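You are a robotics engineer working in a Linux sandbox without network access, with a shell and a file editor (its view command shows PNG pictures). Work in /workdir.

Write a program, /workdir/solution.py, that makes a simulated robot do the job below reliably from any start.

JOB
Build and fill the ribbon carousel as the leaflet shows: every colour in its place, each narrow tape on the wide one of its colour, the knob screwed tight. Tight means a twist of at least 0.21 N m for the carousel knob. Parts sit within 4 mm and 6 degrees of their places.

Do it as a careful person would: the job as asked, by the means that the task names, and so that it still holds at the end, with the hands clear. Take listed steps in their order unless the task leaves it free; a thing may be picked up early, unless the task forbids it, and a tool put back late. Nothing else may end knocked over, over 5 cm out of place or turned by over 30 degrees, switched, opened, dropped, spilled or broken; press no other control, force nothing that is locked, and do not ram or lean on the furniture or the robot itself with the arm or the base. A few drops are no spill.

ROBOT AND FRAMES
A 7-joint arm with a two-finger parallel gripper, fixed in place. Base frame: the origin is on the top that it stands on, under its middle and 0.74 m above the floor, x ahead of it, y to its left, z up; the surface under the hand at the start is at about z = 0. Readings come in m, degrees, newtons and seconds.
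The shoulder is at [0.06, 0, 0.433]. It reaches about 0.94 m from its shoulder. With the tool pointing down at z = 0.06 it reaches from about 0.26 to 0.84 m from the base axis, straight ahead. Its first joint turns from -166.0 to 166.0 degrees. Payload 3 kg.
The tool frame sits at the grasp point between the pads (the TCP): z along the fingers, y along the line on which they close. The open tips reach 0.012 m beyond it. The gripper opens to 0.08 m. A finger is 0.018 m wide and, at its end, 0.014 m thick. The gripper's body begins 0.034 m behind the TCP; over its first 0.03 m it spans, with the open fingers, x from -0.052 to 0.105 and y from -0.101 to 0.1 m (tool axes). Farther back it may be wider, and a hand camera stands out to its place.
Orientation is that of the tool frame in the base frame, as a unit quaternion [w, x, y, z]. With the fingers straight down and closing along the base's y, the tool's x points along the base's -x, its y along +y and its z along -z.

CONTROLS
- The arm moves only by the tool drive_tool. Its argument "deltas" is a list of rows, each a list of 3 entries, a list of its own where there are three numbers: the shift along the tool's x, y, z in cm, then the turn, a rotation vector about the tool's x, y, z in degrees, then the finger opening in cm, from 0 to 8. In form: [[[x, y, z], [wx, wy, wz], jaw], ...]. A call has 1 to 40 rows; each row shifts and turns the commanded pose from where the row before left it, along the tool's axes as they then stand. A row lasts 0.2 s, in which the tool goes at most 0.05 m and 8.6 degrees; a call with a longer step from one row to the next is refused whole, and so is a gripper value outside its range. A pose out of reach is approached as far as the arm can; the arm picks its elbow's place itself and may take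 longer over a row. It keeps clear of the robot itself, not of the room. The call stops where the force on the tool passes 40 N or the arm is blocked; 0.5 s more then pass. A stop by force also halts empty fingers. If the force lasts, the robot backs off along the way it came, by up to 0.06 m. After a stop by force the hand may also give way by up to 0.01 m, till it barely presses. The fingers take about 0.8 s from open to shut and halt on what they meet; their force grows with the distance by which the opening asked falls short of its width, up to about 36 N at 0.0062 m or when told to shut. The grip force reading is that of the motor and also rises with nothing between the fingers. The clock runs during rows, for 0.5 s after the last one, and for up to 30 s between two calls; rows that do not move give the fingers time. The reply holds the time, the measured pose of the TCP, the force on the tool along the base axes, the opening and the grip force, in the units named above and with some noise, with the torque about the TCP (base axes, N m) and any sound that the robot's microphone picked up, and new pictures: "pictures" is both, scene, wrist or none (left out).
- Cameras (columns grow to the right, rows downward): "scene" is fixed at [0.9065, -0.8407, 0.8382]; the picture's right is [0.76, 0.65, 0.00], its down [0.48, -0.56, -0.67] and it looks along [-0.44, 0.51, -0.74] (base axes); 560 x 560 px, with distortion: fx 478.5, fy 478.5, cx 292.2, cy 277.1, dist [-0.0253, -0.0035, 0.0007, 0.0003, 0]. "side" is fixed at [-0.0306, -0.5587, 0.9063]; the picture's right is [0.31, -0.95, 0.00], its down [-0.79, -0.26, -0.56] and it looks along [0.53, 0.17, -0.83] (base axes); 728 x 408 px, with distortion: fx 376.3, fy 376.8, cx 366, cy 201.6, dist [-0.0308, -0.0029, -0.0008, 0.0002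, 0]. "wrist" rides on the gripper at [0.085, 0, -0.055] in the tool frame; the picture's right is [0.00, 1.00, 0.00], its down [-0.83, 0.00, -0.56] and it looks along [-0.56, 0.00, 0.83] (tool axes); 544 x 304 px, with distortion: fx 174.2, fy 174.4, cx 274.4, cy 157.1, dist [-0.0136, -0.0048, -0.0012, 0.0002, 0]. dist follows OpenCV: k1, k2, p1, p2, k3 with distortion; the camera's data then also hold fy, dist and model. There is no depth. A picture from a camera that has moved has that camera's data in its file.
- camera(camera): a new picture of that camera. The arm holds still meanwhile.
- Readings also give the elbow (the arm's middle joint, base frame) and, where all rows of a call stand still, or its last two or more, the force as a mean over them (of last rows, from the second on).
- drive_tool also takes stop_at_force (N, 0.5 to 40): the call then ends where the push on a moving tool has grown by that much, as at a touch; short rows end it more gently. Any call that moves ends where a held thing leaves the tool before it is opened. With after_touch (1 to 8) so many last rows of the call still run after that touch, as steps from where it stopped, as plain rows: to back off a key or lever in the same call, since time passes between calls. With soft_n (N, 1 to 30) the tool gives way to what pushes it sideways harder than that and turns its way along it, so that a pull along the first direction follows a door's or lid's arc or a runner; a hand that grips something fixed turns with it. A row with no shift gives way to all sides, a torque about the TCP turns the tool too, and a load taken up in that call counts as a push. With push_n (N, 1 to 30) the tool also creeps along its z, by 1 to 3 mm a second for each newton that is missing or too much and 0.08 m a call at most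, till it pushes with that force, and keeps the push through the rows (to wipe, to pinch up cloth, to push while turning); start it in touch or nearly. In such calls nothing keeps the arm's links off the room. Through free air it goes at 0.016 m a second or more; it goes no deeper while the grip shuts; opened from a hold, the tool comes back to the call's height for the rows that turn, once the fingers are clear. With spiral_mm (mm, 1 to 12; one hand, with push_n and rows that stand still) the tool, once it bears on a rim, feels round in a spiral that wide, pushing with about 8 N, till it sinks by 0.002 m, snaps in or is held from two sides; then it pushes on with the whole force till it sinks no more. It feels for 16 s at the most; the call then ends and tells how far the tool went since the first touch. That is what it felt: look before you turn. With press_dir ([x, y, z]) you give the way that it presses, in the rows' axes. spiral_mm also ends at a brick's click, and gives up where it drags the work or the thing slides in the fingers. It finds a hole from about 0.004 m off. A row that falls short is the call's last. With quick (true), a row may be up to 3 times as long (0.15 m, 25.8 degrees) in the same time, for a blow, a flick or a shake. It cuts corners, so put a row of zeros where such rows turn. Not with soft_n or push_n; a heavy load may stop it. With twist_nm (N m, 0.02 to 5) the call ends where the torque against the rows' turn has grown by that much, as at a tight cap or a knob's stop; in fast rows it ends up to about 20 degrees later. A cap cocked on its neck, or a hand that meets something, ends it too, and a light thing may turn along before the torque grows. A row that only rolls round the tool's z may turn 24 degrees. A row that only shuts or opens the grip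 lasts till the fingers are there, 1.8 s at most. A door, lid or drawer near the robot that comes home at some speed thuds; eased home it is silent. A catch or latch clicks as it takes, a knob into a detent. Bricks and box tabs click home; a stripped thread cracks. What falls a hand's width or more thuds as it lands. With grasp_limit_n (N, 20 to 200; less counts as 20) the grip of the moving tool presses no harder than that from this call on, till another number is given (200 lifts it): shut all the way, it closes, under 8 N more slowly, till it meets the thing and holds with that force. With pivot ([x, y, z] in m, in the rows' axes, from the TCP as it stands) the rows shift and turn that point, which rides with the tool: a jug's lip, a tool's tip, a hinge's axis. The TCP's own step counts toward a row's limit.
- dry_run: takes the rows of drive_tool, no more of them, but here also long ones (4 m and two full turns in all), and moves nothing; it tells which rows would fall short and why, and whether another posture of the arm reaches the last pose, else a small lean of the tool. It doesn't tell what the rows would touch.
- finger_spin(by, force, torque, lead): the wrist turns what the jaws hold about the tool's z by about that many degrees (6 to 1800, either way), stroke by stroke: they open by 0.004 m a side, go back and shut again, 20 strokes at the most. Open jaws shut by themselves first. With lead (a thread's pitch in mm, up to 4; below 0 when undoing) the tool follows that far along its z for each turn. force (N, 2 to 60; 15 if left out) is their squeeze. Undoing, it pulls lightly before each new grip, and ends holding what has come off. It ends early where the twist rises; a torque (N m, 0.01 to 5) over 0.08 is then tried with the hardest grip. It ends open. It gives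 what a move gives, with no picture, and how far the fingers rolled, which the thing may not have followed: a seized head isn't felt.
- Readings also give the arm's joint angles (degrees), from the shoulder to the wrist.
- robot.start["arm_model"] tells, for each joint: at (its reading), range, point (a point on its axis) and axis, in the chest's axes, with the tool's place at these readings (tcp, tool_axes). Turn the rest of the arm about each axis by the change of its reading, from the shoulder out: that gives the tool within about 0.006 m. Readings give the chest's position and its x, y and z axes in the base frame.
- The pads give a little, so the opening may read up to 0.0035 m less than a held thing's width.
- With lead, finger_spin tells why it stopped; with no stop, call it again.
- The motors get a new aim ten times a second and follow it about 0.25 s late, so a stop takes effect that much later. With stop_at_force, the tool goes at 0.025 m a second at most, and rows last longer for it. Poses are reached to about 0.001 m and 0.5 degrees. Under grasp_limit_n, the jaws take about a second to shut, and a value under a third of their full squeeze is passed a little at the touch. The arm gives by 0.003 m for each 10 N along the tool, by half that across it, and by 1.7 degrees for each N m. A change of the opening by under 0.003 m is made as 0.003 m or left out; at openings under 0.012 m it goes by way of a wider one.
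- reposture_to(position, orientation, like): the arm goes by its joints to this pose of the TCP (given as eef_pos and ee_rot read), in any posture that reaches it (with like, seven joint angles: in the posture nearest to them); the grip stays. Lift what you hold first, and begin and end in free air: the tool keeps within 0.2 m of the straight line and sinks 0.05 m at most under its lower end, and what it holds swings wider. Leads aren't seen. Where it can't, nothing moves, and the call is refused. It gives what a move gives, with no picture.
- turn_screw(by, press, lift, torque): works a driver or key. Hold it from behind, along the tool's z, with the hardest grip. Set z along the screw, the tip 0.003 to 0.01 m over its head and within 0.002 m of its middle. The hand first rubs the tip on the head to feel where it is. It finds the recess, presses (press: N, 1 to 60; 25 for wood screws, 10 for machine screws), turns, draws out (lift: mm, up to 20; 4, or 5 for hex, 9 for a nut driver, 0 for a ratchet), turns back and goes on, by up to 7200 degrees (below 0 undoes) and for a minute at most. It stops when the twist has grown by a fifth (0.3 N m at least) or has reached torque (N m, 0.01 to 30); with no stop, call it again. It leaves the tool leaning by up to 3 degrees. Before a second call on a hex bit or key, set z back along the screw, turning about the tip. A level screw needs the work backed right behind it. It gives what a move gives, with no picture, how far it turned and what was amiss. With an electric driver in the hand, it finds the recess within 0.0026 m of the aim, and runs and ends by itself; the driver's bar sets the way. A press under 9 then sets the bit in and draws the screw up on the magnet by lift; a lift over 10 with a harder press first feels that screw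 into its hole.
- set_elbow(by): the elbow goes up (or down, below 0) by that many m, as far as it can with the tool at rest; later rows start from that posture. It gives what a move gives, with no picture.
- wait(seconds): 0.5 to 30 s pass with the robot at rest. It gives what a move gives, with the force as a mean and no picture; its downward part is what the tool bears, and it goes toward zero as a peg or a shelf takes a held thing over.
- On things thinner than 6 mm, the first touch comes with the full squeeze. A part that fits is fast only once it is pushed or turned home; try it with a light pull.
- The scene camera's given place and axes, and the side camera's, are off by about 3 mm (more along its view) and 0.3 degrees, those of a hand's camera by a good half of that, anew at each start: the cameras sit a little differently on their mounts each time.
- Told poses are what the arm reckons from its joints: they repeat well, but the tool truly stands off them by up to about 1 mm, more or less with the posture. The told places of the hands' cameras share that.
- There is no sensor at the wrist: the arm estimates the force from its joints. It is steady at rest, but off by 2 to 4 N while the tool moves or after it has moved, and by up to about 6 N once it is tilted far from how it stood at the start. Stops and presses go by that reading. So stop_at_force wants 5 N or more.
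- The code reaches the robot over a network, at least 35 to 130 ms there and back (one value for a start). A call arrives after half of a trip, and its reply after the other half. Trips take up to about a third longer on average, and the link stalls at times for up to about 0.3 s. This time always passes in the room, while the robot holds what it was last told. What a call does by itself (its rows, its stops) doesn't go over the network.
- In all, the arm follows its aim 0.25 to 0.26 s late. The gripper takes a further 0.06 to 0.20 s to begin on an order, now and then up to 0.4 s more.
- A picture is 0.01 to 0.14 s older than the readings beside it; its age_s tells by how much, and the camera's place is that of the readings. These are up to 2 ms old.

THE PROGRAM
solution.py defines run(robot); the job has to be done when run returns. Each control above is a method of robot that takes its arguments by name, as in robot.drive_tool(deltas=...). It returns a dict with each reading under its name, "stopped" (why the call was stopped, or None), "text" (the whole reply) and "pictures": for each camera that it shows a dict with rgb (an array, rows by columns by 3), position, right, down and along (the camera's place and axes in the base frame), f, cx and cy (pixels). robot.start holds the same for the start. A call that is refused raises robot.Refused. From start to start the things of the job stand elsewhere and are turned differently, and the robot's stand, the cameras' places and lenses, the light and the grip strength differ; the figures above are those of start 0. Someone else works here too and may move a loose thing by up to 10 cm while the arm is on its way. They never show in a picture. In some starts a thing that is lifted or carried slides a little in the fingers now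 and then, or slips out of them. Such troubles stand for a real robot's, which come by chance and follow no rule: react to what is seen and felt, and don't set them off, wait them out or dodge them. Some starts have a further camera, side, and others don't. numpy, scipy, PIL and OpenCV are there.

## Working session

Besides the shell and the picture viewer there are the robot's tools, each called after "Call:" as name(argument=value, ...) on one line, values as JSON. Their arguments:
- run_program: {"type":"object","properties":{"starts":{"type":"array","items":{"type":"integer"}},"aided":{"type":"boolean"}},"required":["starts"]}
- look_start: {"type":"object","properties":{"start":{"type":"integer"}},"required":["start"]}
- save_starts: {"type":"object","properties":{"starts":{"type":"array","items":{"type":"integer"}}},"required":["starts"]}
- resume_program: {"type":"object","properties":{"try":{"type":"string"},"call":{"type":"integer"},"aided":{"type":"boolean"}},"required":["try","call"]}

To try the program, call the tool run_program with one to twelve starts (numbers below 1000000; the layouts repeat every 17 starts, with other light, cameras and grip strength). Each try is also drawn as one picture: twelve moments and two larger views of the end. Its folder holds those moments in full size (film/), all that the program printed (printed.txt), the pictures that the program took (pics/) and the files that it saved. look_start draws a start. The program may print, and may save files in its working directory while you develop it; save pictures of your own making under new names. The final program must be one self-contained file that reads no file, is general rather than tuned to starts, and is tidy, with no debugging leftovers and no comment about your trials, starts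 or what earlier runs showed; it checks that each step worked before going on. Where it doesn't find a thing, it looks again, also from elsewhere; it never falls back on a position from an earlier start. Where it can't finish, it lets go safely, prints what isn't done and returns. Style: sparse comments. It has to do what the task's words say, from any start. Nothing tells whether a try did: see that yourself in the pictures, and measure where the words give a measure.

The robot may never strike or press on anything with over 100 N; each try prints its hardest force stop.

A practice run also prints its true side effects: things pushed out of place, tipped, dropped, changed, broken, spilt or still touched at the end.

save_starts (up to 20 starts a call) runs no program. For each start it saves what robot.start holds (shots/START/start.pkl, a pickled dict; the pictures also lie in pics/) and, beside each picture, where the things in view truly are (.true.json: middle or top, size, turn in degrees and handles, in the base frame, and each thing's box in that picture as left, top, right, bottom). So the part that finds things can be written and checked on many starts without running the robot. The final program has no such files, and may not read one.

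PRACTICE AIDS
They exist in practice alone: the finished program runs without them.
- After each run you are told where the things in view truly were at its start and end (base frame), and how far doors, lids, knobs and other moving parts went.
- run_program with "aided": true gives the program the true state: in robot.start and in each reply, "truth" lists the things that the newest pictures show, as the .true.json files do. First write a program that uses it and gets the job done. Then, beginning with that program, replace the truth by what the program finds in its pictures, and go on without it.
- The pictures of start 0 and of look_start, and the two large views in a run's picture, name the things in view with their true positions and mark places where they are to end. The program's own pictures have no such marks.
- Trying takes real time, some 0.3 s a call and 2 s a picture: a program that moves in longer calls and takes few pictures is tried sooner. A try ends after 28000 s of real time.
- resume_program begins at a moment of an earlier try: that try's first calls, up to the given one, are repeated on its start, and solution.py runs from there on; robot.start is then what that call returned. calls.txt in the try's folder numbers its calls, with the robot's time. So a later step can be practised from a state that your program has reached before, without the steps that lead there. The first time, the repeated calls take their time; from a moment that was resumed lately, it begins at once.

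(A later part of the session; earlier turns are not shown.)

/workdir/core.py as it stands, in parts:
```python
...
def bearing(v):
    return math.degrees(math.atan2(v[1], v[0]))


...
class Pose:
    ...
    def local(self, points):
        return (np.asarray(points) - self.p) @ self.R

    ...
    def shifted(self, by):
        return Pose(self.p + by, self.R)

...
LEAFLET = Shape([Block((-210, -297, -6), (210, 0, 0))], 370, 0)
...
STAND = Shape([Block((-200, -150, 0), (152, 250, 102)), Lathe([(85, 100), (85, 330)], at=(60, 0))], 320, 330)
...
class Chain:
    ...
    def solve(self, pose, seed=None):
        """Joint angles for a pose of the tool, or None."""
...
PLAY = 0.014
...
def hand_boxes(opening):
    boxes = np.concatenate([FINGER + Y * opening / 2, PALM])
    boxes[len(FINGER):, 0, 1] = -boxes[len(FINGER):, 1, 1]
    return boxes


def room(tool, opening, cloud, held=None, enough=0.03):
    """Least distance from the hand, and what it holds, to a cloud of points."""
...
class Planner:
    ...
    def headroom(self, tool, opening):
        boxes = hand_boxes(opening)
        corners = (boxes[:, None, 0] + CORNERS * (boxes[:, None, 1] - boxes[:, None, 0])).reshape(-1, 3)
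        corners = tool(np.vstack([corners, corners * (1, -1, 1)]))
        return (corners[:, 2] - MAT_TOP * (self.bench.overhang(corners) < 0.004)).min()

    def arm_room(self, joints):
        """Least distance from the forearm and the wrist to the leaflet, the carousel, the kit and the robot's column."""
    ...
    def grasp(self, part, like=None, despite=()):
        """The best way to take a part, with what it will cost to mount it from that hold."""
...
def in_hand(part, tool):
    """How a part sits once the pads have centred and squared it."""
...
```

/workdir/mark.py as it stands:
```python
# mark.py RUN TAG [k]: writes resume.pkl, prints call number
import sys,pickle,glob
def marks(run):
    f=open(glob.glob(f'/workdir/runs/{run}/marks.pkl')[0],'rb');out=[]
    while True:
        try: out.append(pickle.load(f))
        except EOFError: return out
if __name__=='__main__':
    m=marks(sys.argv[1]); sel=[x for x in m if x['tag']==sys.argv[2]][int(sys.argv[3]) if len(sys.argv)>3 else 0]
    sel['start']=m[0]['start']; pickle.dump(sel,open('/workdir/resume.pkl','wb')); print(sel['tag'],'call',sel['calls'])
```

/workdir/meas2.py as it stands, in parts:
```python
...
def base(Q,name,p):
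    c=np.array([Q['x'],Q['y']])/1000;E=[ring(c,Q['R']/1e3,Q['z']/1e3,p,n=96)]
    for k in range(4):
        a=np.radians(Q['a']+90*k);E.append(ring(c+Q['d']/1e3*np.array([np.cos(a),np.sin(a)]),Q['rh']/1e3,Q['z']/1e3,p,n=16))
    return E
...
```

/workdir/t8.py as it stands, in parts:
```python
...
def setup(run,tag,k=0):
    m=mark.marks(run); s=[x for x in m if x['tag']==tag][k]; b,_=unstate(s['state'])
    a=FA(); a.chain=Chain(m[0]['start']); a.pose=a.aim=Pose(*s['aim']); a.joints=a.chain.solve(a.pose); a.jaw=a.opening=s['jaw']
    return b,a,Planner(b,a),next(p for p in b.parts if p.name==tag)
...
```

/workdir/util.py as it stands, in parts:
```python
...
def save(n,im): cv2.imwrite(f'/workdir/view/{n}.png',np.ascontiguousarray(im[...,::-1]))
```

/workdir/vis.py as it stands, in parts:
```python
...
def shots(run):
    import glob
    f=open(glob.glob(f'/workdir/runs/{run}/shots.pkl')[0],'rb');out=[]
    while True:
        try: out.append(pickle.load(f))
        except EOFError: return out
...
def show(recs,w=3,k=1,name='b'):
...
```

```bash
cd /workdir && cat src/d_arm.py; grep -B10 -A10 FORCE40 runs/044_start102/log.txt | cut -c1-330
```

```text
# ---------------------------------------------------------------- the arm

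DOWN = np.diag([-1.0, 1.0, -1.0])
STILL = (np.zeros(3), np.zeros(3))
SKEW = np.array([np.cross(np.eye(3), axis) for axis in np.eye(3)])


def tool_down(place, heading):
    """The tool pointing straight down, its camera toward the heading."""
    return Pose(place, turn(Z * (heading + 180)) @ DOWN)


class Chain:
    """The arm's joints, from the model that the robot gives of itself. Angles are in degrees."""

    def __init__(self, start):
        model = start["arm_model"]
        chest = Pose(start["chest position"], np.array(start["chest axes"]).T)
        u, _, v = np.linalg.svd(np.array(model["tool_axes"]).T)
        self.tool = chest @ Pose(model["tcp"], u @ v)
        self.at = np.array(model["at"], float)
        self.low, self.high = np.array(model["range"], float).T
        self.points, self.axes = chest(model["point"]), unit(np.array(model["axis"]) @ chest.R.T)
        self.skew = np.tensordot(self.axes, SKEW, 1)
        self.shoulder, elbow, self.wrist = self.points[1], self.points[3], self.tool.local(self.points[5])
        self.reach = np.linalg.norm(elbow - self.shoulder) + np.linalg.norm(self.points[5] - elbow)

    def forward(self, joints):
        """The tool's pose, and a point and the direction of each joint's axis."""
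        a = np.radians(joints - self.at)[:, None, None]
        turns = np.eye(3) + np.sin(a) * self.skew + (1 - np.cos(a)) * (self.skew @ self.skew)
        R, p, points, axes = np.eye(3), np.zeros(3), [], []
        for point, axis, spin in zip(self.points, self.axes, turns):
            points.append(R @ point + p)
            axes.append(R @ axis)
            R = R @ spin
            p = points[-1] - R @ point
        return Pose(p, R) @ self.tool, np.array(points), np.array(axes)

    def strain(self, joints):
        """How awkward a posture is: near a limit, stretched out, or with the elbow to one side."""
        room = np.minimum(joints - self.low, self.high - joints)
        return float(np.sum(ramp(room, 20, 0) ** 2) + ramp(joints[3], 55, 30) ** 2
                     + (joints[2] / 60) ** 2 + (joints[4] / 120) ** 2)

    def solve(self, pose, seed=None):
        """Joint angles for a pose of the tool, or None."""
        out = pose(Z * self.wrist[2]) - self.shoulder
        along, across = out @ pose.axis, np.linalg.norm(np.cross(out, pose.axis))
        if math.hypot(along, across - np.hypot(*self.wrist[:2])) > self.reach - MM:
            return None
        if seed is not None:
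            return self.descend(pose, seed)
        stretch = ramp(np.hypot(*out[:2]), 0.25, 0.8)
        rolls = (bearing(out) - bearing(-pose.R[:, 0])) % 360 - np.array([0, 360])
        slack = 20 + angle(pose.axis, -Z)
        seed = [bearing(out), 10 + 55 * stretch, 0, 155 - 85 * stretch, 0, 15 + 30 * stretch]
        found = [self.descend(pose, np.r_[seed, roll])
                 for roll in rolls if self.low[6] - slack < roll < self.high[6] + slack]
        return min((joints for joints in found if joints is not None), key=self.strain, default=None)

    def descend(self, pose, seed):
        low, high = self.low + (5, 5, 5, 28, 5, 5, 7), self.high - (5, 5, 5, 2, 5, 5, 7)
        joints = np.clip(seed, low, high)
        for _ in range(25):
            tool, points, axes = self.forward(joints)
            error = np.r_[pose.p - tool.p, 0.2 * np.radians(rotvec(pose.R @ tool.R.T))]
            if np.linalg.norm(error) < 0.2 * MM:
                return joints
            J = np.radians(np.c_[np.cross(axes, tool.p - points), 0.2 * axes].T)
            ease = np.array([1, 1, 0.1, 1, 0.3, 1, 1])
            for _ in range(2):
                step = ease * (J.T @ np.linalg.solve((J * ease) @ J.T + 1e-9 * np.eye(6), error))
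                ease = np.where((joints + step < low) & (joints <= low) | (joints + step > high) & (joints >= high),
                                1e-6, ease)
            joints = np.clip(joints + step * min(1, 25 / np.abs(step).max()), low, high)
        return None


class Arm:
    """Drives the robot and keeps track of the pose that it was last told."""

    def __init__(self, robot):
        self.robot, self.chain = robot, Chain(robot.start)
        self.note(robot.start)
        self.aim, self.jaw = self.pose, self.opening
        self.lens = self.pose.inverse() @ View(robot.start["pictures"]["wrist"]).told
        self.mount, self.gain = Pose(), np.ones(3)

    def note(self, reply):
        self.pose = Pose(reply["eef_pos"], Rotation.from_quat(np.roll(reply["ee_rot"], -1)).as_matrix())
        self.joints, self.opening = np.array(reply["joint angles"], float), reply["opening"]
        return reply

    def at(self, pose, shift=4 * MM, spin=3):
        return alike(self.pose, pose, shift, spin)

    def call(self, control, **arguments):
        try:
            return self.note(getattr(self.robot, control)(**arguments))
        except self.robot.Refused as refusal:
            debug("refused", refusal)
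            raise Trouble(f"{control} was refused: {refusal}") from refusal

    def drive(self, rows, **options):
        deltas = [[[*map(float, shift * 100)], [*map(float, spin)], self.jaw * 100] for shift, spin in rows]
        return self.call("drive_tool", deltas=deltas, **options)

    def move(self, *goals, pace=0.03, **options):
        """Straight lines through the goals; true if the last was reached."""
        rows, here = [], self.aim
        for goal in goals:
            shift, spin = goal.p - here.p, rotvec(here.R.T @ goal.R)
            count = 1 + int(max(np.linalg.norm(shift) / pace, np.linalg.norm(spin) / 8))
            rows += [(shift @ here.R @ turn(spin * i / count) / count, spin / count) for i in range(count)]
            start, here = here, goal
        reply = self.drive(rows, **options)
        if not reply["stopped"] and self.at(here, 8 * MM):
            self.aim = here.shifted((self.pose.p - here.p) * (0.25 if self.at(here, 2.5 * MM) else 1))
            if not self.at(here, 2.5 * MM): debug("   OFF", (self.pose.p - here.p) * 1000)
            return True
        if "as much as" not in (reply["stopped"] or ""): debug("   SHORT", (self.pose.p - here.p) * 1000, reply["stopped"], self.joints.round(), reply["text"][-300:] if not reply["stopped"] else "")
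        way = unit(here.p - start.p)
        on_line = Pose(start.p + way * (way @ (self.pose.p - start.p)), here.R)
        self.aim = on_line if self.at(on_line, 2.5 * MM) else self.pose
        return False

    def swing_to(self, pose, joints):
        """Goes by the joints to a pose in a given posture; true if it got there."""
        try:
            reply = self.call("reposture_to", position=pose.p.tolist(), like=joints.tolist(),
                              orientation=np.roll(Rotation.from_matrix(pose.R).as_quat(), 1).tolist())
        except Trouble:
            return False
        self.aim = pose if self.at(pose) else self.pose
        return self.at(pose) and not reply["stopped"]

    def press(self, force, rows=8, **options):
        self.drive([STILL] * rows, push_n=force, press_dir=(-Z @ self.aim.R).tolist(), **options)
        debug("  pressed", options, (self.pose.p - self.aim.p) * 1000)
        self.aim = self.pose

    def feel_in(self, force):
        """Presses down and feels round for the way in."""
        self.press(force, rows=2, spiral_mm=3)

    def grip(self, opening, **options):
        self.jaw = float(np.clip(opening, 0, 0.08))
        self.drive([STILL], **options)

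    def spin(self, by, lead):
        """Turns what is between the fingers, stroke by stroke; true if it resisted."""
        reply = self.call("finger_spin", by=by, force=15, torque=0.2, lead=lead)
        debug("  spin", reply["stopped"], reply["text"][-60:].replace("\n", " "))
        self.aim, self.jaw = self.pose, self.opening if by > 0 else 0.0
        return bool(reply["stopped"])

    def wring(self, torque):
        """Grips, turns clockwise by one stroke and opens again; true if the twist rose by the torque."""
        start, opening = self.aim, self.jaw
        self.grip(0, grasp_limit_n=25)
        reply = self.drive([(np.zeros(3), Z * 2.0)] * 12, **({"twist_nm": float(torque)} if torque else {}))
        debug("  wring", torque, reply["stopped"], reply["ft_torque"], reply["finger_force"])
        self.aim = self.pose
        self.grip(opening, grasp_limit_n=200)
        self.move(start)
        return bool(reply["stopped"])

    def look(self):
        view = View(self.robot.camera(camera="wrist")["pictures"]["wrist"])
        view.hand = Hand(view.told @ self.lens.inverse(), self.opening)
        return view.correct(self.mount, self.gain)
  after 0.697 [0.56, 0.09, -0.29] 0.055
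== sleeve call 319 t 608.2
 grasp sleeve 26.972 [-0.0, -0.01, -1.0] 88.434
route 1 [[0.567, -0.568, 0.088]] [-48.0, 68.0, -0.0, 62.0, -0.0, 50.0, 43.0]
  spot sleeve 0.659 [1.11, 1.17, -0.0] [0.5677, -0.577, 0.0111] 90.297
 grasp sleeve 26.83 [-0.0, -0.01, -1.0] 88.778
  spot sleeve 0.46 [0.45, -0.27, -0.01] [0.5682, -0.5773, 0.0111] 90.274
  closed 0.02 0.022 [24.03, 0.0, 2.28]
route 1 [[0.258, -0.511, 0.092]] [-69.0, 37.0, 0.0, 124.0, -0.0, 19.0, -180.0]
  held 0.848 [-0.85, 0.35, -0.16] [0.0, 0.63, 0.0]
FORCE40 drive_tool 332 {}
== sleeve call 333 t 639.0
 grasp sleeve 6.547 [-0.21, 0.53, -0.82] 111.145
route 2 [[0.271, -0.556, 0.122], [0.28, -0.568, 0.087]] [-69.0, 62.0, 0.0, 71.0, -0.0, 82.0, 0.0]
  spot sleeve 0.836 [0.53, 1.19, 0.12] [0.2669, -0.5326, 0.0201] 90.022
 grasp sleeve 6.315 [-0.21, 0.53, -0.82] 111.142
  spot sleeve 0.805 [-0.04, 0.61, -0.02] [0.2669, -0.5319, 0.0201] 90.001
  closed 0.02 0.022 [19.86, 0.0, 20.62]
 berth 0.422 -91.461
route 2 [[0.429, -0.518, 0.159], [0.46, -0.33, 0.192]] [-61.0, 41.0, 11.0, 100.0, 26.0, 85.0, -152.0]
  held 0.489 [9.8, 0.11, 7.33] [-0.0, 0.05, 0.0]
```

```bash
cd /workdir && sed -n 160,182p runs/044_start104/calls.txt | cut -c1-260; python3 - <<'E'
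from PIL import Image
ims=[Image.open(f'runs/044_start104/film/{n}') for n in ('07_421s.png','08_557s.png')]
print([i.size for i in ims])
w=sum(i.size[0] for i in ims);h=ims[0].size[1]
o=Image.new('RGB',(w,h));x=0
for i in ims:o.paste(i,(x,0));x+=i.size[0]
o.save('view/b.png')
E
```

```text
160 280.2 s camera
161 286.9 s reposture_to
162 287.0 s camera
163 318.5 s reposture_to
164 321.4 s reposture_to
165 321.5 s camera
166 353.9 s drive_tool
167 354.0 s camera
168 356.1 s drive_tool
169 356.9 s drive_tool
170 357.9 s drive_tool
171 358.0 s camera
172 388.9 s reposture_to
173 389.1 s camera
174 421.5 s drive_tool
175 421.6 s camera
176 424.0 s drive_tool
177 424.8 s drive_tool
178 425.8 s drive_tool
179 425.9 s camera
180 456.7 s reposture_to
181 456.9 s camera
182 489.2 s drive_tool
[(640, 400), (640, 400)]
```

View /workdir/view/b.png

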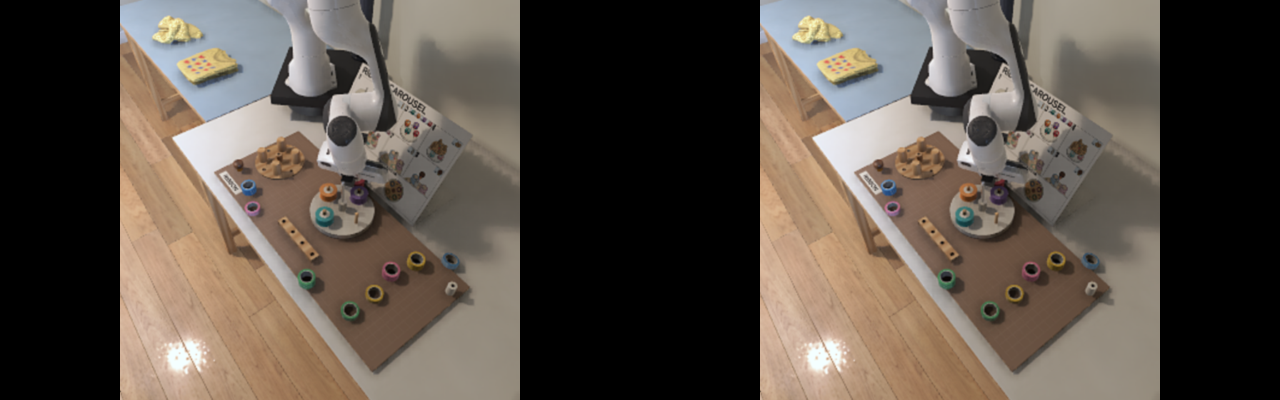

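```bash
cd /workdir && cat t8.py; cat t41.py; python3 mark.py 044_start104 'red spool' 1; python3 mark.py 044_start104 'red spool' 2; ls runs/044_start104/pics | sed -n 150,200p | tr '\n' ' '; cat vis.py | head -60
```

```text
from vis import *
import core,mark,time,sys
core.debug=lambda *a: None
class FA: pass
def setup(run,tag,k=0):
    m=mark.marks(run); s=[x for x in m if x['tag']==tag][k]; b,_=unstate(s['state'])
    a=FA(); a.chain=Chain(m[0]['start']); a.pose=a.aim=Pose(*s['aim']); a.joints=a.chain.solve(a.pose); a.jaw=a.opening=s['jaw']
    return b,a,Planner(b,a),next(p for p in b.parts if p.name==tag)
if __name__=='__main__':
  for run,tag in (('019_start0','sleeve'),('019_start10','wide green tape')):
    b,a,pl,p=setup(run,tag)
    for i in range(3):
        t=time.time(); plan=pl.grasp(p)
        if not plan: print('none'); break
        h=in_hand(p,plan.tool); m=pl.berth(h,b.seat(p),p.entry); pk=pl.parking(h)
        print(tag,round(plan.cost,1),plan.tool.axis.round(2),round(bearing(plan.tool.R[:,0])),plan.joints.round(),round(pl.arm_room(plan.joints),3),'held',(h.pose.p*1000).round(),'mount',m and round(m.cost,1),'park',pk and round(pk.cost,1),round(time.time()-t,1))
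        pl.shunned.append(plan.ready)
from t40 import *
b,a,pl,p=setup('035_start53','narrow blue tape',1)
vs,c,_,_=shot(shots('035_start53')[0]); c.find_mat(vs); c.find_leaflet(vs); b.leaflet=c.leaflet
t=time.time(); plan=pl.grasp(p); print(plan and (plan.cost,plan.joints.round(),pl.arm_room(plan.joints)),time.time()-t)
import collections
cloud=b.cloud(p,near=p.pose.p); rows=[]
for cost,tool in pl.side_holds(p,False):
    there=a.chain.solve(tool)
    if there is None: continue
    j=a.chain.solve(tool.shifted(-tool.axis*STAND_OFF),there)
    if j is None: continue
    rows.append((min(pl.arm_room(there),pl.arm_room(j)),cost,angle(tool.axis,-Z),bearing(tool.R[:,0]),there.round(),room(tool,.058,cloud)))
rows.sort(key=lambda r:-r[0])
for r in rows[:8]: print(np.round(r[:4],3),r[4],round(r[5],3))
k,b,a,pl,p,r,loc=case(482); plan=pl.grasp(p); print(plan.cost,plan.joints.round(),plan.tool.axis,pl.arm_room(plan.joints),a.joints.round(),a.pose.p)
red spool call 156
red spool call 171
287_wrist.png 289_wrist.json 289_wrist.png 292_wrist.json 292_wrist.png 296_wrist.json 296_wrist.png 298_wrist.json 298_wrist.png 301_wrist.json 301_wrist.png 305_wrist.json 305_wrist.png 307_wrist.json 307_wrist.png 310_wrist.json 310_wrist.png 314_wrist.json 314_wrist.png 316_wrist.json 316_wrist.png 318_wrist.json 318_wrist.png 322_wrist.json 322_wrist.png 324_wrist.json 324_wrist.png 326_wrist.json 326_wrist.png 330_wrist.json 330_wrist.png 332_wrist.json 332_wrist.png 335_wrist.json 335_wrist.png 339_wrist.json 339_wrist.png 341_wrist.json 341_wrist.png 343_wrist.json 343_wrist.png 347_wrist.json 347_wrist.png from core import *
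import pickle, util
def L(n,run): return pickle.load(open(f'/workdir/runs/{run}/shot_{n}.pkl','rb'))
def V(n,run,op=.08):
    p=L(n,run); return View(p,Hand(Pose(p['tcp'],p['R']),op))
def tile(v,shape,pose,others=(),size=320,label='',gain=1.0,zoom=.65):
    _,uv,_=v.outline(shape,pose,others)
    c=v.project(pose(shape.middle));h=max(shape.size/v.pixel_size(pose(shape.middle))*2*zoom,10);k=size/2/h
    im=cv2.warpAffine(np.uint8(np.clip(v.rgb*gain,0,255)),np.array([[k,0,size/2-k*c[0]],[0,k,size/2-k*c[1]]]),(size,size),flags=cv2.INTER_CUBIC)
    for u in (uv-c)*k+size/2: cv2.circle(im,(int(round(u[0])),int(round(u[1]))),1,(0,255,0),-1)
    cv2.putText(im,label,(2,12),0,.42,(255,255,0),1)
    return im
def sheet(ims,w=5,name='b'):
    ims=list(ims)+[ims[0]*0]*(-len(ims)%w);util.save(name,np.vstack([np.hstack(ims[i:i+w]) for i in range(0,len(ims),w)]))
def draw(v,things,col=(0,255,0),k=1):
    im=cv2.resize(np.uint8(np.clip(v.rgb*v.gain,0,255)),None,fx=k,fy=k,interpolation=cv2.INTER_CUBIC)
    for sh,po in things:
        for u in v.outline(sh,po,(),4)[1]: cv2.circle(im,(int(round((u[0]+.5)*k-.5)),int(round((u[1]+.5)*k-.5))),0,col,-1)
    return im
def unslim(d):
    R=d['told'][1]
    v=View(dict(rgb=d['rgb'],right=R[:,0],down=R[:,1],along=R[:,2],position=d['told'][0],f=d['f'][0],fy=d['f'][1],cx=d['centre'][0],cy=d['centre'][1],dist=d['dist']),d['hand'] and Hand(Pose(*d['hand'][:2]),d['hand'][2]))
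    v.camera=Pose(*d['camera']);v.gain=d['gain'];return v
def unstate(s):
    b=Bench();P=lambda t:t and Pose(*t)
    b.base,b.mat,b.leaflet,b.rack=(P(s[k]) for k in ('base','mat','leaflet','rack'))
    for p,(po,m,r) in zip(b.parts,s['parts']): p.pose,p.mounted,p.racked=P(po),m,r
    return b,s['held'] and Held(b.parts[s['held'][0]],P(s['held'][1]))
def shots(run):
    import glob
    f=open(glob.glob(f'/workdir/runs/{run}/shots.pkl')[0],'rb');out=[]
    while True:
        try: out.append(pickle.load(f))
        except EOFError: return out
def shot(rec):
    n,w,vs,s=rec;b,h=unstate(s);return [unslim(v) for v in vs],b,h,next((p for p in b.parts if p.name==n),None)
def show(recs,w=3,k=1,name='b'):
    ims=[]
    for rec in recs:
        vs,b,h,p=shot(rec)
        for v in vs:
            th=b.things(h and h.part)+([(h.part.shape,v.hand.pose@h.pose)] if h else [])
            im=draw(v,th,k=k);cv2.putText(im,rec[0]+' '+rec[1],(3,14),0,.5,(255,255,0),1);ims.append(im)
    sheet(ims,w,name)
```

```bash
cd /workdir && cat src/c_world.py
```

```text
# ---------------------------------------------------------------- the kit

class Part:
    """A loose part: `seat` is its foot in the carousel base's axes (mm), `grip` the height it is taken at,
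    `entry` how far over its seat it first meets its pin or hole."""

    def __init__(self, name, shape, paint, seat, grip, entry, width=None):
        self.name, self.shape, self.paint = name, shape, paint
        self.seat, self.grip, self.entry = np.array(seat) * MM, grip * MM, entry * MM
        self.width = width * MM if width else 2 * shape.radius
        self.pose = self.last = None
        self.blanks, self.trouble = [], f"the {name} does not sit in its place"
        self.racked, self.mounted, self.tight = shape is DOWEL, False, shape is not KNOB

    @property
    def reversible(self):
        return self.shape not in (DECK, KNOB)

    def miss(self):
        """Notes that the part is not where it was believed to be."""
        self.last = self.pose(self.shape.middle) if self.pose else self.last
        self.pose = None
        self.blanks.append(self.last)


def leaflet_parts():
    """The leaflet's steps in order. Seen from its reader, x runs to the right and y away."""
    spools = dict(zip(("red", "purple", "orange", "teal"), HOLES))
    tapes = dict(zip(("pink", "blue", "yellow", "green"), PEGS))
    return ([Part(f"dowel {i + 1}", DOWEL, "wood", (*at, 6), 38, 15) for i, at in enumerate(HOLES)]
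            + [Part(f"{c} spool", SPOOL, c, (*spools[c], 21), 15, 43) for c in ("teal", "orange", "purple", "red")]
            + [Part("deck", DECK, None, (0, 0, 53.6), 27, 81.5, width=22)]
            + [Part(f"{name} {c} tape", shape, c, (*tapes[c], z), grip, 104.6 - z)
               for name, shape, z, grip in (("wide", WIDE, 59.5, 16), ("narrow", NARROW, 84.5, 14.2))
               for c in ("green", "yellow", "blue", "pink")]
            + [Part("sleeve", SLEEVE, "white", (0, 0, 89), 24, 46),
               Part("knob", KNOB, "brown", (0, 0, 123), 24.5, 12)])


def joined(pieces, like):
    """One shape from (shape, offset) pairs."""
    bodies = []
    for shape, offset in pieces:
        for body in map(copy.copy, shape.bodies):
            if isinstance(body, Lathe):
                body.at, body.z = body.at + (*offset[:2], 0), body.z + offset[2]
                body.marks = [mark + (0, 0, 0, offset[2]) for mark in body.marks]
            bodies.append(body)
    return Shape(bodies, like.radius / MM, like.height / MM)


LEAFLET = Shape([Block((-210, -297, -6), (210, 0, 0))], 370, 0)
LEAFLET_INK = [(x, y) for x in (-150, -50, 50, 150) for y in (-78, -168)] + [(-100, -245), (100, -250)]
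LABEL = Block((-362, -215, 0), (-252, -190, 40))
STAND = Shape([Block((-200, -150, 0), (152, 250, 102)), Lathe([(85, 100), (85, 330)], at=(60, 0))], 320, 330)


def upright(shape, place, floor, heading=0.0):
    return shape.resting(place, turn(Z * heading), floor)


def level(pose):
    """The pose laid flat on the mat."""
    return Pose((*pose.p[:2], MAT_TOP), turn(Z * bearing(pose.R[:, 0])))


def best(found, otherwise=None):
    """The (score, pose) with the highest score."""
    return max(found, key=lambda item: item[0], default=(0.0, otherwise))


def peaks(image, count, spacing):
    top = (image >= cv2.dilate(image, np.ones((spacing, spacing), np.uint8))) & (image > 0.02)
    rows, columns = np.nonzero(top)
    order = np.argsort(-image[rows, columns])[:count]
    return list(zip(rows[order], columns[order]))


class Bench:
    """What is believed to stand where."""

    def __init__(self):
        self.parts = leaflet_parts()
        self.base = self.mat = self.rack = self.leaflet = None

    def find_base(self, view):
        """Finds the white disc together with the mat around it."""
        disc = Shape([Lathe([(92.5, 9), (92.5, 21)], soft=(0,))], 92.5, 21)
        tiles = [upright(disc, place, MAT_TOP) for place in lattice(span(0.9, 0.08), span(0.9, 0.08))
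                 if 0.2 < np.linalg.norm(place) < 0.9]
        found = []
        for _, pose in scan(disc, None, tiles, [view], 0.042, 0.003)[:4]:
            pose = fit(disc, pose, [view], UPRIGHT)
            mats = [Pose(pose.p, turn(Z * heading)) for heading in range(0, 360, 2)]
            score, mat = best(scan(MAT, None, mats, [view], 0.03, 0.005), mats[0])
            mat = fit(MAT, mat, [view], UPRIGHT, reaches=(5, 3, 2, 2))
            found.append((min(rate(disc, None, pose, [view]) or 0, 2 * score), pose, mat))
        score, pose, mat = max(found, key=lambda item: item[0], default=(0, None, None))
        if score > 0.3:
            self.mat, self.base = level(mat), level(Pose(pose.p, mat.R))
        return score > 0.3

    def find_mat(self, views):
        self.mat = level(fit(MAT, self.mat, views, UPRIGHT, self.things(), reaches=(12, 8, 5, 3, 2, 2)))

    def find_leaflet(self, views):
        """Finds the leaflet by its pictures; it leans back behind the mat."""
        ink = np.c_[np.array(LEAFLET_INK) * MM, np.zeros(len(LEAFLET_INK))]
        blots = (ink[:, None] + circle(0.012, 0, 6)).reshape(-1, 3)
        paper = (ink[:, None] + X * np.array([[-0.043], [0.043]])).reshape(-1, 3)
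        feet = self.mat(lattice(span(0.2, 0.005), 0.17 + span(0.06, 0.004), [-MAT_TOP]))
        lights = [np.log(cv2.GaussianBlur(view.rgb.min(2), (0, 0), 1.5) + 10) for view in views]
        darks = [np.minimum(cv2.morphologyEx(light, cv2.MORPH_BLACKHAT, np.ones((41, 41), np.uint8)), 0.6)
                 * view.uncovered([]) for light, view in zip(lights, views)]
        found = []
        for heading in range(-15, 16, 2):
            R = self.mat.R @ turn(Z * heading) @ turn(X * 63)
            tops = feet + R @ Y * 0.297
            on, off = (sum(view.read(dark, view.project(tops[:, None] + points @ R.T)).mean(1)
                           for view, dark in zip(views, darks)) for points in (blots, paper))
            found.append(((on - off).max(), Pose(tops[(on - off).argmax()], R)))
        fits = [fit(LEAFLET, pose, views, UPRIGHT, reaches=(9, 6, 4, 3, 2, 2))
                for _, pose in sorted(found, key=lambda item: -item[0])[:5]]
        self.leaflet = max(fits, key=lambda pose: rate(LEAFLET, None, pose, views) or 0.0)

    def white_balance(self, views):
        spots = self.base(np.vstack([circle(r, 0.021, 16, 0.2) for r in (0.045, 0.08)]))
        colours = np.vstack([view.read(view.rgb, view.project(spots)[None])[0] for view in views])
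        colours = colours[(colours.max(1) < 252) & (colours.mean(1) > 60)]
        if len(colours) < 6:
            return np.ones(3)
        return np.median(colours.mean(1, keepdims=True) / colours * (1.01, 1.0, 0.98), axis=0)

    def overhang(self, points):
        """How far points lie outside the mat (below 0: inside)."""
        mat, local = MAT.bodies[0], self.mat.local(points)[..., :2]
        return np.maximum(mat.low[:2] - local, local - mat.high[:2]).max(-1)

    def floor(self, points):
        """Height of the table, the mat or the highest broad thing under each point."""
        floor = MAT_TOP * (self.overhang(points) < 0)
        for shape, pose in self.things(fixed=True):
            local = pose.local(points) * (1, 1, 0)
            for body in shape.bodies:
                if body.broad:
                    floor = np.maximum(floor, (pose.p[2] + body.top) * (body.distance(local + Z * (body.top - MM)) < 0))
        return floor

    def stances(self, shape, place, lying=False):
        """The ways in which a shape can rest about a place."""
        floors = set(self.floor(place + np.vstack([circle(0.011, 0, 8), 0 * Z])).round(4))
        if lying:
            sides = [turn(Z * heading) @ turn(Y * (80 if shape is KNOB else 90))
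                     for heading in range(0, 360 if shape is KNOB else 180, 10 if shape is DOWEL else 15)]
            return [shape.resting(place, R, z) for z in floors for R in sides]
        if shape is DOWEL:
            floors |= {z - 0.0155 for z in floors if z > 2 * MAT_TOP}
        headings = range(0, 90, 8) if shape is DECK else [0]
        poses = [upright(shape, place, z, heading) for z in floors for heading in headings]
        beyond = self.overhang(place)
        if 0.02 < shape.radius < 0.03 and -0.012 < beyond < shape.radius + 0.005:
            out = unit(self.overhang(place + 1e-4 * np.eye(3)) - beyond)
            poses.append(shape.resting(place, turn(np.cross(Z, out) * 18), 0.0))
        return poses

    def spots(self, shape, paint, views, count, near=None, lying=False):
        """Places where the views show a blob of the paint, about the shape's size, that no known thing explains."""
        step = 0.004
        xs, ys = span(0.56, step), np.arange(-0.264, 0.29, step)
        grid = self.mat(lattice(xs, ys, [0.0])).reshape(len(xs), len(ys), 3)
        grid[..., 2] = self.floor(grid) + (0.004 if shape is DECK else shape.radius if lying else 0.6 * shape.height)
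        size = min(max(shape.radius, 0.008), 0.05) / step
        total, weights = 0.0, 0.5
        for view in views:
            pixels = view.project(grid)
            table = view.uncovered([(LEAFLET, self.leaflet), (STAND, Pose())])
            free = view.free(paint) * table
            tint = view.read(view.paint(paint) * free, pixels)
            tint = cv2.GaussianBlur(tint, (0, 0), 0.6 * size, borderType=cv2.BORDER_CONSTANT)
            flanks = [np.roll(tint, k, (0, 1)) + np.roll(tint, -k, (0, 1))
                      for k in np.int32(np.round(circle(2.2 * size, 0, 12)[:6, :2]))]
            blobs = tint - (np.min if shape is DOWEL else np.max)(flanks, axis=0) / 2
            if shape in (SLEEVE, KNOB):
                clutter = view.read(view.clutter() * view.free(None) * table, pixels)
                blobs = np.maximum(blobs, 0) + 0.3 * cv2.GaussianBlur(clutter, (0, 0), size)
            weight = view.read(free, pixels) * np.minimum(view.f[0] / 500 / np.linalg.norm(grid - view.camera.p, axis=2), 2)
            total, weights = total + weight * blobs, weights + weight
        blobs = np.float32(total / weights) * (self.overhang(grid) < 0.15)
        if near is not None:
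            blobs[np.linalg.norm(grid[..., :2] - near[:2], axis=-1) > 0.2] = 0
        places = [grid[i] for i in peaks(blobs, count, 2 * int(size) + 3)]
        return places + (list(self.rack(RACK_HOLES)) if shape is DOWEL and self.rack else [])

    def plates(self, views):
        """Places where the views show the deck's rim or its wood."""
        plate = Shape(DECK.bodies[:1], 80, 5.5)
        places = self.mat(lattice(span(0.41, 0.08), span(0.17, 0.08) - 0.04, [0.0]))
        rims = scan(plate, None, [upright(plate, place, MAT_TOP) for place in places], views, 0.042, 0.003, self.things())
        return [pose.p for _, pose in rims[:5]] + self.spots(DECK, "wood", views, 2)

    def sighting(self, shape, paint, views, stances, half=0.014, slack=None):
        """The best pose that comes of fitting some stances to the nearest views, with its score."""
        middle = stances[0](shape.middle)
        others = [thing for thing in self.things() if np.linalg.norm(thing[1].p - middle) < 0.25]
        views = [view for view in views if view.hand and view.frames(view.project(middle), -5)]
        views = sorted(views, key=lambda view: np.linalg.norm(view.camera.p - middle))[:3]
        found = []
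        for _, pose in scan(shape, paint, stances, views, half, max(0.002, half / 20), others)[:2]:
            pose = fit(shape, pose, views, slack or (UPRIGHT if pose.axis[2] > 0.999 else TILTED), others, (2.5, 1.5, 1.5))
            score = (rate(shape, paint, pose, views, others) or 0.0) * self.trust(shape, pose, others)
            found.append((score, self.bedded(shape, pose)))
        return best(found, stances[0])

    def bedded(self, shape, pose):
        """The pose, raised if the thing seems to reach into what it lies on."""
        middle = pose(shape.middle)
        sunk = self.floor(middle) + shape.radius - middle[2]
        return pose.shifted(Z * sunk) if abs(pose.axis[2]) < 0.1 and 0 < sunk < 0.003 else pose

    def trust(self, shape, pose, others):
        """Less than 1 inside other things, and on the mat's white label."""
        trust = 1.0
        if shape is SLEEVE and LABEL.distance(self.mat.local(pose(shape.middle))) < 0.008:
            trust = 0.75 if abs(pose.axis[2]) > 0.6 else 0.4
        waist = pose(np.vstack([circle(shape.radius * 0.9, shape.height * share, 16) for share in (0.35, 0.5, 0.65)]))
        inside = np.any([other.holds(at.local(waist), 1.5 * MM) for other, at in others] + [waist[:, 2] < -2 * MM], axis=0)
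        return trust * (1 - 0.7 * ramp(inside.mean(), 0.05, 0.3) * (len(shape.bodies) == 1))

    def leaning(self, shape, paint, views, pose):
        """The best sighting about a pose for a thing that leans on another, or on the mat's edge."""
        middle = pose(shape.middle)
        gaps = [other.distance(at.local(middle)) for other, at in self.things()] + [abs(self.overhang(middle))]
        if min(gaps) > shape.size + 0.004:
            return 0.0, pose
        turns = [turn(way) @ pose.R for tilt in (20, 40) for way in circle(tilt, 0, 8)] + [pose.R]
        stances = [Pose(middle + Z * rise - R @ shape.middle, R) for R in turns for rise in (0.002, 0.01)]
        score, pose = self.sighting(shape, paint, views, stances, 0.01, LOOSE)
        return score - 0.05, pose

    def sightings(self, part, views, near=None, toppled=False):
        """Where a part may be; less likely where it was sought in vain. If it may have toppled, it may lie or lean."""
        shape, paint = part.shape, part.paint
        half = 0.05 if shape is DECK else 0.022 if shape is DOWEL else 0.014
        found = [self.sighting(shape, paint, views, self.stances(shape, place, lying), half)
                 for lying in ((False, True) if toppled and shape is not DECK else (False,))
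                 for place in (self.plates(views) if shape is DECK else
                               self.spots(shape, paint, views, 8 if shape in (SLEEVE, KNOB) else 3, near, lying))]
        if toppled and best(found)[0] < SURE:
            found += [self.leaning(shape, paint, views, pose) for _, pose in sorted(found, key=lambda item: -item[0])[:3]]
        return [(score * 0.6 ** sum(np.linalg.norm(pose(shape.middle) - place) < 0.02 for place in part.blanks), pose)
                for score, pose in found]

    def find_rack(self, views, near=None):
        """Finds the rack with the dowels that still stand in it; it is tried first where it was."""
        dowels = [(part, at) for part, at in zip(self.parts, RACK_HOLES) if part.racked]
        shape = joined([(RACK, (0, 0, 0))] + [(DOWEL, at) for _, at in dowels], RACK)
        before, self.rack = self.rack, None
        for part, _ in dowels:
            part.pose = None
        score, pose = best([self.sighting(shape, None, views, [before], half) for half in (0.0, 0.014) if before])
        if score < CLEAR:
            headings = bearing((before or self.mat).R[:, 0]) + span(31, 6)
            views = [view.besides(self.things()) for view in views]
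            guesses = [[upright(shape, place, MAT_TOP, heading) for heading in headings]
                       for place in self.spots(RACK, "wood", views, 6, near)]
            score, pose = best([self.sighting(shape, None, views, stances, 0.04) for stances in guesses])
        debug("  rack", score, before and pose and (pose.p - before.p) * 1000)
        if score > CLEAR:
            self.rack = level(pose)
            for part, at in dowels:
                part.pose = self.rack @ Pose(at)

    def refit(self, part, views, half=0.016):
        """Fits a part near where it is believed to be; its place is forgotten if it isn't there."""
        if part.racked:
            return self.find_rack(views, part.pose.p)
        shape, paint = part.shape, part.paint
        if shape is DOWEL and max(view.patches(shape, part.pose, self.things(part))[2] for view in views) < 0.55:
            return debug("  hidden")
        before, part.pose, part.last = part.pose, None, part.pose(shape.middle)
        views = [view.besides([thing for thing in self.things() if np.linalg.norm(thing[1].p - before.p) < 0.15])
                 for view in views]
        score, pose = best([self.sighting(shape, paint, views, [before], within, UPRIGHT) for within in (0.0, half)])
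        found = [(score + 0.02, pose), self.sighting(shape, paint, views, self.stances(shape, part.last), half)]
        if best(found)[0] < GOOD and shape is not DECK:
            found.append(self.sighting(shape, paint, views, self.stances(shape, part.last, lying=True), half + 0.004))
        if FAINT < best(found)[0] < SURE:
            score, pose = self.leaning(shape, paint, views, before)
            found.append(((score - 0.03) * (score > GOOD + 0.05), pose))
        score, pose = best(found)
        debug("  spot", part.name, score, (pose.p - before.p) * 1000, pose.p, angle(pose.axis, Z))
        if score > (FAINT if np.linalg.norm(pose(shape.middle) - part.last) < 0.004 else CLEAR):
            part.pose = pose

    def review(self, target, views):
        """Checks the neighbours of a part, lest one of them has been moved into the fingers' way."""
        for part in self.parts:
            if part is target or not part.pose or part.racked or np.linalg.norm(part.pose.p - target.pose.p) > 0.16:
                continue
            score, share = views[0].match(part.shape, part.paint, part.pose, others=self.things(part))
            if share > 0.8 and score[0] < FAINT:
                self.refit(part, views)
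                if part.pose is None:
                    self.share_out([part], views, FAIR, part.last)

    def tell_twins(self, part, views):
        """If the tape in sight is the other one of its colour, the two trade places."""
        twin = next((p for p in self.parts if p.paint == part.paint and p is not part and not p.mounted), None)
        if part.shape in (WIDE, NARROW) and twin:
            before, part.pose = part.pose, None
            lying = abs(before.axis[2]) < 0.6
            own, other = (self.sighting(p.shape, p.paint, views, self.stances(p.shape, before(part.shape.middle), lying))
                          for p in (part, twin))
            debug("  twins", own[0], other[0])
            part.pose, twin.pose = (twin.pose, other[1]) if other[0] > own[0] + 0.03 else (before, twin.pose)

    def share_out(self, parts, views, least, near=None, toppled=False):
        """Gives the things seen to the parts that they resemble most."""
        views = [view.besides(self.things()) for view in views]
        places, table = [], {}
        for i, part in enumerate(parts):
            for score, pose in self.sightings(part, views, near, toppled):
                middle = pose(part.shape.middle)[:2]
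                j = next((j for j, at in enumerate(places) if np.linalg.norm(at - middle) < 0.025), len(places))
                if j == len(places):
                    places.append(middle)
                table[i, j] = best([table.get((i, j), (0.0, None)), (score, pose)])
        scores = np.zeros((len(parts), len(places)))
        for key, (score, _) in table.items():
            scores[key] = score
        for i, j in zip(*linear_sum_assignment(-np.where(scores > least, scores, 0))):
            if scores[i, j] < 0.6: debug("stock", parts[i].name, np.sort(scores[i])[::-1][:3].round(2), scores[i, j])
            if scores[i, j] > least:
                parts[i].pose = table[i, j][1]

    def take_stock(self, views, least):
        """Looks for all things whose places aren't known, the big ones first; true if none is missing."""
        missing = [part for part in self.parts if not (part.mounted or part.pose or part.racked)]
        for shapes in ([DECK], [SPOOL, WIDE, NARROW], [RACK], [KNOB, SLEEVE]):
            if RACK in shapes and self.rack is None:
                self.find_rack(views)
            self.share_out([part for part in missing if part.shape in shapes], views, least, toppled=KNOB in shapes)
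        return all(part.pose or part.mounted for part in self.parts)

    def seat(self, part):
        return Pose(self.base(part.seat), self.base.R)

    def on_pin(self, part, views):
        """Fits a part on its seat or, if it isn't clearly there, anywhere up its pin."""
        others, found = self.things(fixed=True), []
        for lift in np.arange(0, part.entry + 0.005, 0.003 if part.shape is KNOB else 0.006):
            pose = fit(part.shape, self.seat(part).shifted(Z * lift), views, Slack((0.5, 0.5, 1), (0.5, 0.5, 0.5)), others)
            found.append((rate(part.shape, part.paint, pose, views, others) or 0.0, pose))
            if found[0][0] > GOOD and part.shape is not KNOB:
                break
        return best(found)

    def over_seat(self, part, place, within):
        return np.linalg.norm((place - self.seat(part).p)[:2]) < within

    def carousel(self):
        return joined([(BASE, (0, 0, 0))] + [(part.shape, part.seat) for part in self.parts if part.mounted], BASE)

    def things(self, *without, fixed=False):
        """The carousel, the rack and, unless only the fixed are asked for, the loose parts, as (shape, pose)."""
        things = [(self.carousel(), self.base)] + ([(RACK, self.rack)] if self.rack else [])
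        loose = [part for part in self.parts if part.pose and not part.mounted and part not in without]
        return things + ([] if fixed else [(part.shape, part.pose) for part in loose])

    def cloud(self, *without, near=None):
        """Points on the outside of all things but the given parts."""
        things = self.things(*without) + [(LEAFLET, self.leaflet), (STAND, Pose())]
        points = np.vstack([pose(shape.skin) for shape, pose in things])
        return points if near is None else points[np.linalg.norm(points - near, axis=1) < 0.36]
```

```bash
cd /workdir && cat > t50.py <<'E'
from t8 import *
b,a,pl,p=setup('044_start104','red spool',2)
print('base',b.base.p,bearing(b.base.R[:,0]),'leaf',b.leaflet.p,bearing(b.leaflet.R[:,0]),'part',p.pose.p)
t=time.time(); plan=pl.grasp(p); print(time.time()-t, plan.cost, plan.tool.p, plan.tool.axis, bearing(plan.tool.R[:,0]), plan.joints.round())
tool=plan.tool
jaw=in_hand(p,tool).width+PLAY
things=b.things(p)+[(LEAFLET,b.leaflet),(STAND,Pose())]
for back in (0,0.006):
  T=tool.shifted(-tool.axis*back)
  for sh,po in things:
    pts=po(sh.skin)
    r=room(T,jaw,pts)
    if r<0.03:
        loc=T.local(pts); loc2=loc.copy(); loc2[:,1]=abs(loc2[:,1])
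        for k,(lo,hi) in enumerate(hand_boxes(jaw)):
            d=np.linalg.norm(np.maximum(np.maximum(lo-loc2,loc2-hi),0),axis=1)
            if d.min()<0.02: print(back,po.p.round(3),'box',k,round(d.min()*1000,1),(loc[d.argmin()]*1000).round(1),pts[d.argmin()].round(3))
print('headroom',pl.headroom(tool,jaw),'arm',pl.arm_room(a.chain.solve(tool)), a.chain.solve(tool).round())
recs=[r for r in shots('044_start104') if r[0]=='red spool']
print([(r[1],len(r[2])) for r in recs][:12])
show([r for r in recs if r[1] in('far','near')][2:4],w=2)
E
python3 t50.py; cat src/z_debug.py | head -90
```

```text
base [0.55387626 0.16684184 0.009     ] 45.72764590138543 leaf [0.32466998 0.32340312 0.26653158] 44.66291326543078 part [0.43293215 0.19904919 0.00883645]
28.24880313873291 8.800772160061106 [0.43621661 0.19797425 0.03192455] [-0.37340273  0.12115674 -0.91972357] 166.4881847110095 [ 14.  31.   7. 131.  17.  37.  19.]
0 [0.554 0.167 0.009] box 2 19.8 [-30.   34.6 -37.9] [0.486 0.22  0.056]
0 [0.554 0.167 0.009] box 3 7.6 [-29.6  28.4 -37.9] [0.484 0.214 0.056]
0 [0.554 0.167 0.009] box 4 10.3 [-36.7  11.7 -41.4] [0.487 0.196 0.056]
0 [0.554 0.167 0.009] box 5 7.6 [-56.2  12.7 -49.7] [0.508 0.192 0.056]
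0 [0.554 0.167 0.009] box 8 15.9 [ -65.9    1.2 -149.9] [0.551 0.167 0.144]
0 [0.325 0.323 0.267] box 0 7.4 [10.7 55.3 12.1] [0.436 0.255 0.027]
0 [0.325 0.323 0.267] box 1 15.8 [19.9 58.8  3.7] [0.431 0.26  0.038]
0 [0.325 0.323 0.267] box 3 8.9 [ 28.8 101.8 -28.3] [0.446 0.299 0.072]
0 [0.325 0.323 0.267] box 4 15.4 [ 38.  105.3 -36.7] [0.442 0.304 0.084]
0 [0.325 0.323 0.267] box 7 7.9 [112.   14.2 -33.2] [0.352 0.232 0.107]
0.006 [0.554 0.167 0.009] box 2 19.5 [-30.   34.6 -31.9] [0.486 0.22  0.056]
0.006 [0.554 0.167 0.009] box 3 7.9 [-29.6  28.4 -31.9] [0.484 0.214 0.056]
0.006 [0.554 0.167 0.009] box 4 13.0 [-44.   30.1 -56.5] [0.506 0.21  0.073]
0.006 [0.554 0.167 0.009] box 5 10.1 [-50.8  26.  -51.6] [0.51  0.205 0.066]
0.006 [0.554 0.167 0.009] box 8 15.9 [ -65.9    1.2 -143.9] [0.551 0.167 0.144]
0.006 [0.325 0.323 0.267] box 0 9.6 [10.7 55.3 18.1] [0.436 0.255 0.027]
0.006 [0.325 0.323 0.267] box 3 13.5 [ 28.8 101.8 -22.3] [0.446 0.299 0.072]
0.006 [0.325 0.323 0.267] box 7 13.4 [112.   14.2 -27.2] [0.352 0.232 0.107]
headroom 0.006818341418276265 arm 0.020871224324340035 [ 15.  41.   9. 131.  20.  28.  17.]
[('far', 1), ('near', 1), ('survey', 3), ('far', 1), ('near', 1), ('far', 1), ('near', 1), ('far', 1), ('near', 1), ('far', 1), ('near', 1), ('far', 1)]


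LOG = []


def debug(*a):
    def short(x):
        if isinstance(x, np.ndarray):
            return np.round(x, 4 if np.abs(x).max() < 0.95 and x.size == 3 and x[2] > 0.005 and abs(x[0]) > 0.1 else 2).tolist()
        return round(float(x), 3) if isinstance(x, (float, np.floating)) else x
    with open("log.txt", "a") as f:
        print(*map(short, a), file=f)


def _slim(view):
    return dict(rgb=np.uint8(view.rgb), told=(view.told.p, view.told.R), camera=(view.camera.p, view.camera.R), f=view.f,
                centre=view.centre, dist=view.dist, gain=view.gain,
                hand=view.hand and (view.hand.pose.p, view.hand.pose.R, view.hand.opening))


def _state(job):
    t = lambda p: p and (p.p, p.R)
    b = job.bench
    return dict(truth=job.robot.truth, base=t(b.base), mat=t(b.mat), leaflet=t(b.leaflet), rack=t(b.rack),
                parts=[(t(p.pose), p.mounted, p.racked) for p in b.parts],
                held=job.held and (b.parts.index(job.held.part), t(job.held.pose)))


def keep(part, what, view, job):
    import pickle
    LOG.append(0)
    with open("shots.pkl", "ab") as f:
        pickle.dump((part.name, what, [_slim(view)], _state(job)), f)


def keep_survey(views, job, part=None):
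    import pickle
    with open("shots.pkl", "ab") as f:
        pickle.dump((part.name if part else "all", "survey", [_slim(v) for v in views], {**_state(job), "last": part and part.last}), f)


class Counted:
    def __init__(self, robot):
        import pickle, os
        self.robot, self.start, self.Refused, self.calls, self.time = robot, dict(robot.start), robot.Refused, 0, 0.0
        self.saved, self.truth = None, None
        if robot.start.get("time", 1) > 0.5:
            self.saved = pickle.load(open("/workdir/resume.pkl", "rb"))
            self.calls = self.saved["calls"]
            self.start = {**self.saved["start"], **{k: v for k, v in robot.start.items() if k != "pictures"}}
            self.first = self.saved["start"]
        else:
            self.first = {k: v for k, v in self.start.items()}

    def __getattr__(self, name):
        def call(**k):
            self.calls += 1
            reply = getattr(self.robot, name)(**k)
            self.time = reply.get("time", self.time)
            self.truth = reply.get("truth") or self.truth
            if "passed its limit" in (reply.get("stopped") or ""):
                debug("FORCE40", name, self.calls, {x: y for x, y in k.items() if x != "deltas"})
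            return reply
        return call


def checkpoint(job, tag):
    import pickle
    a, t = job.arm, lambda p: (p.p, p.R)
    debug(f"== {tag} call {job.robot.calls} t {job.robot.time}")
    with open("marks.pkl", "ab") as f:
        pickle.dump(dict(tag=tag, calls=job.robot.calls, state=_state(job), mount=t(a.mount), gain=a.gain, aim=t(a.aim), jaw=a.jaw,
                         lens=t(a.lens), last=[p.last for p in job.bench.parts], start=None if "first" in LOG else job.robot.first), f)
    LOG.append("first")


def resume(job):
    s = job.robot.saved
    if not s:
        return False
    P = lambda t: t and Pose(*t)
    a, b = job.arm, job.bench
    a.chain = Chain(s["start"])
    job.planner.chain = a.chain
    a.mount, a.gain, a.aim, a.jaw, a.lens = P(s["mount"]), s["gain"], P(s["aim"]), s["jaw"], P(s["lens"])
    job.planner.shunned = []
    b.base, b.mat, b.leaflet, b.rack = (P(s["state"][k]) for k in ("base", "mat", "leaflet", "rack"))
    for p, (po, m, r), last in zip(b.parts, s["state"]["parts"], s["last"]):
        p.pose, p.mounted, p.racked, p.last = P(po), m, r, last
    return True
```

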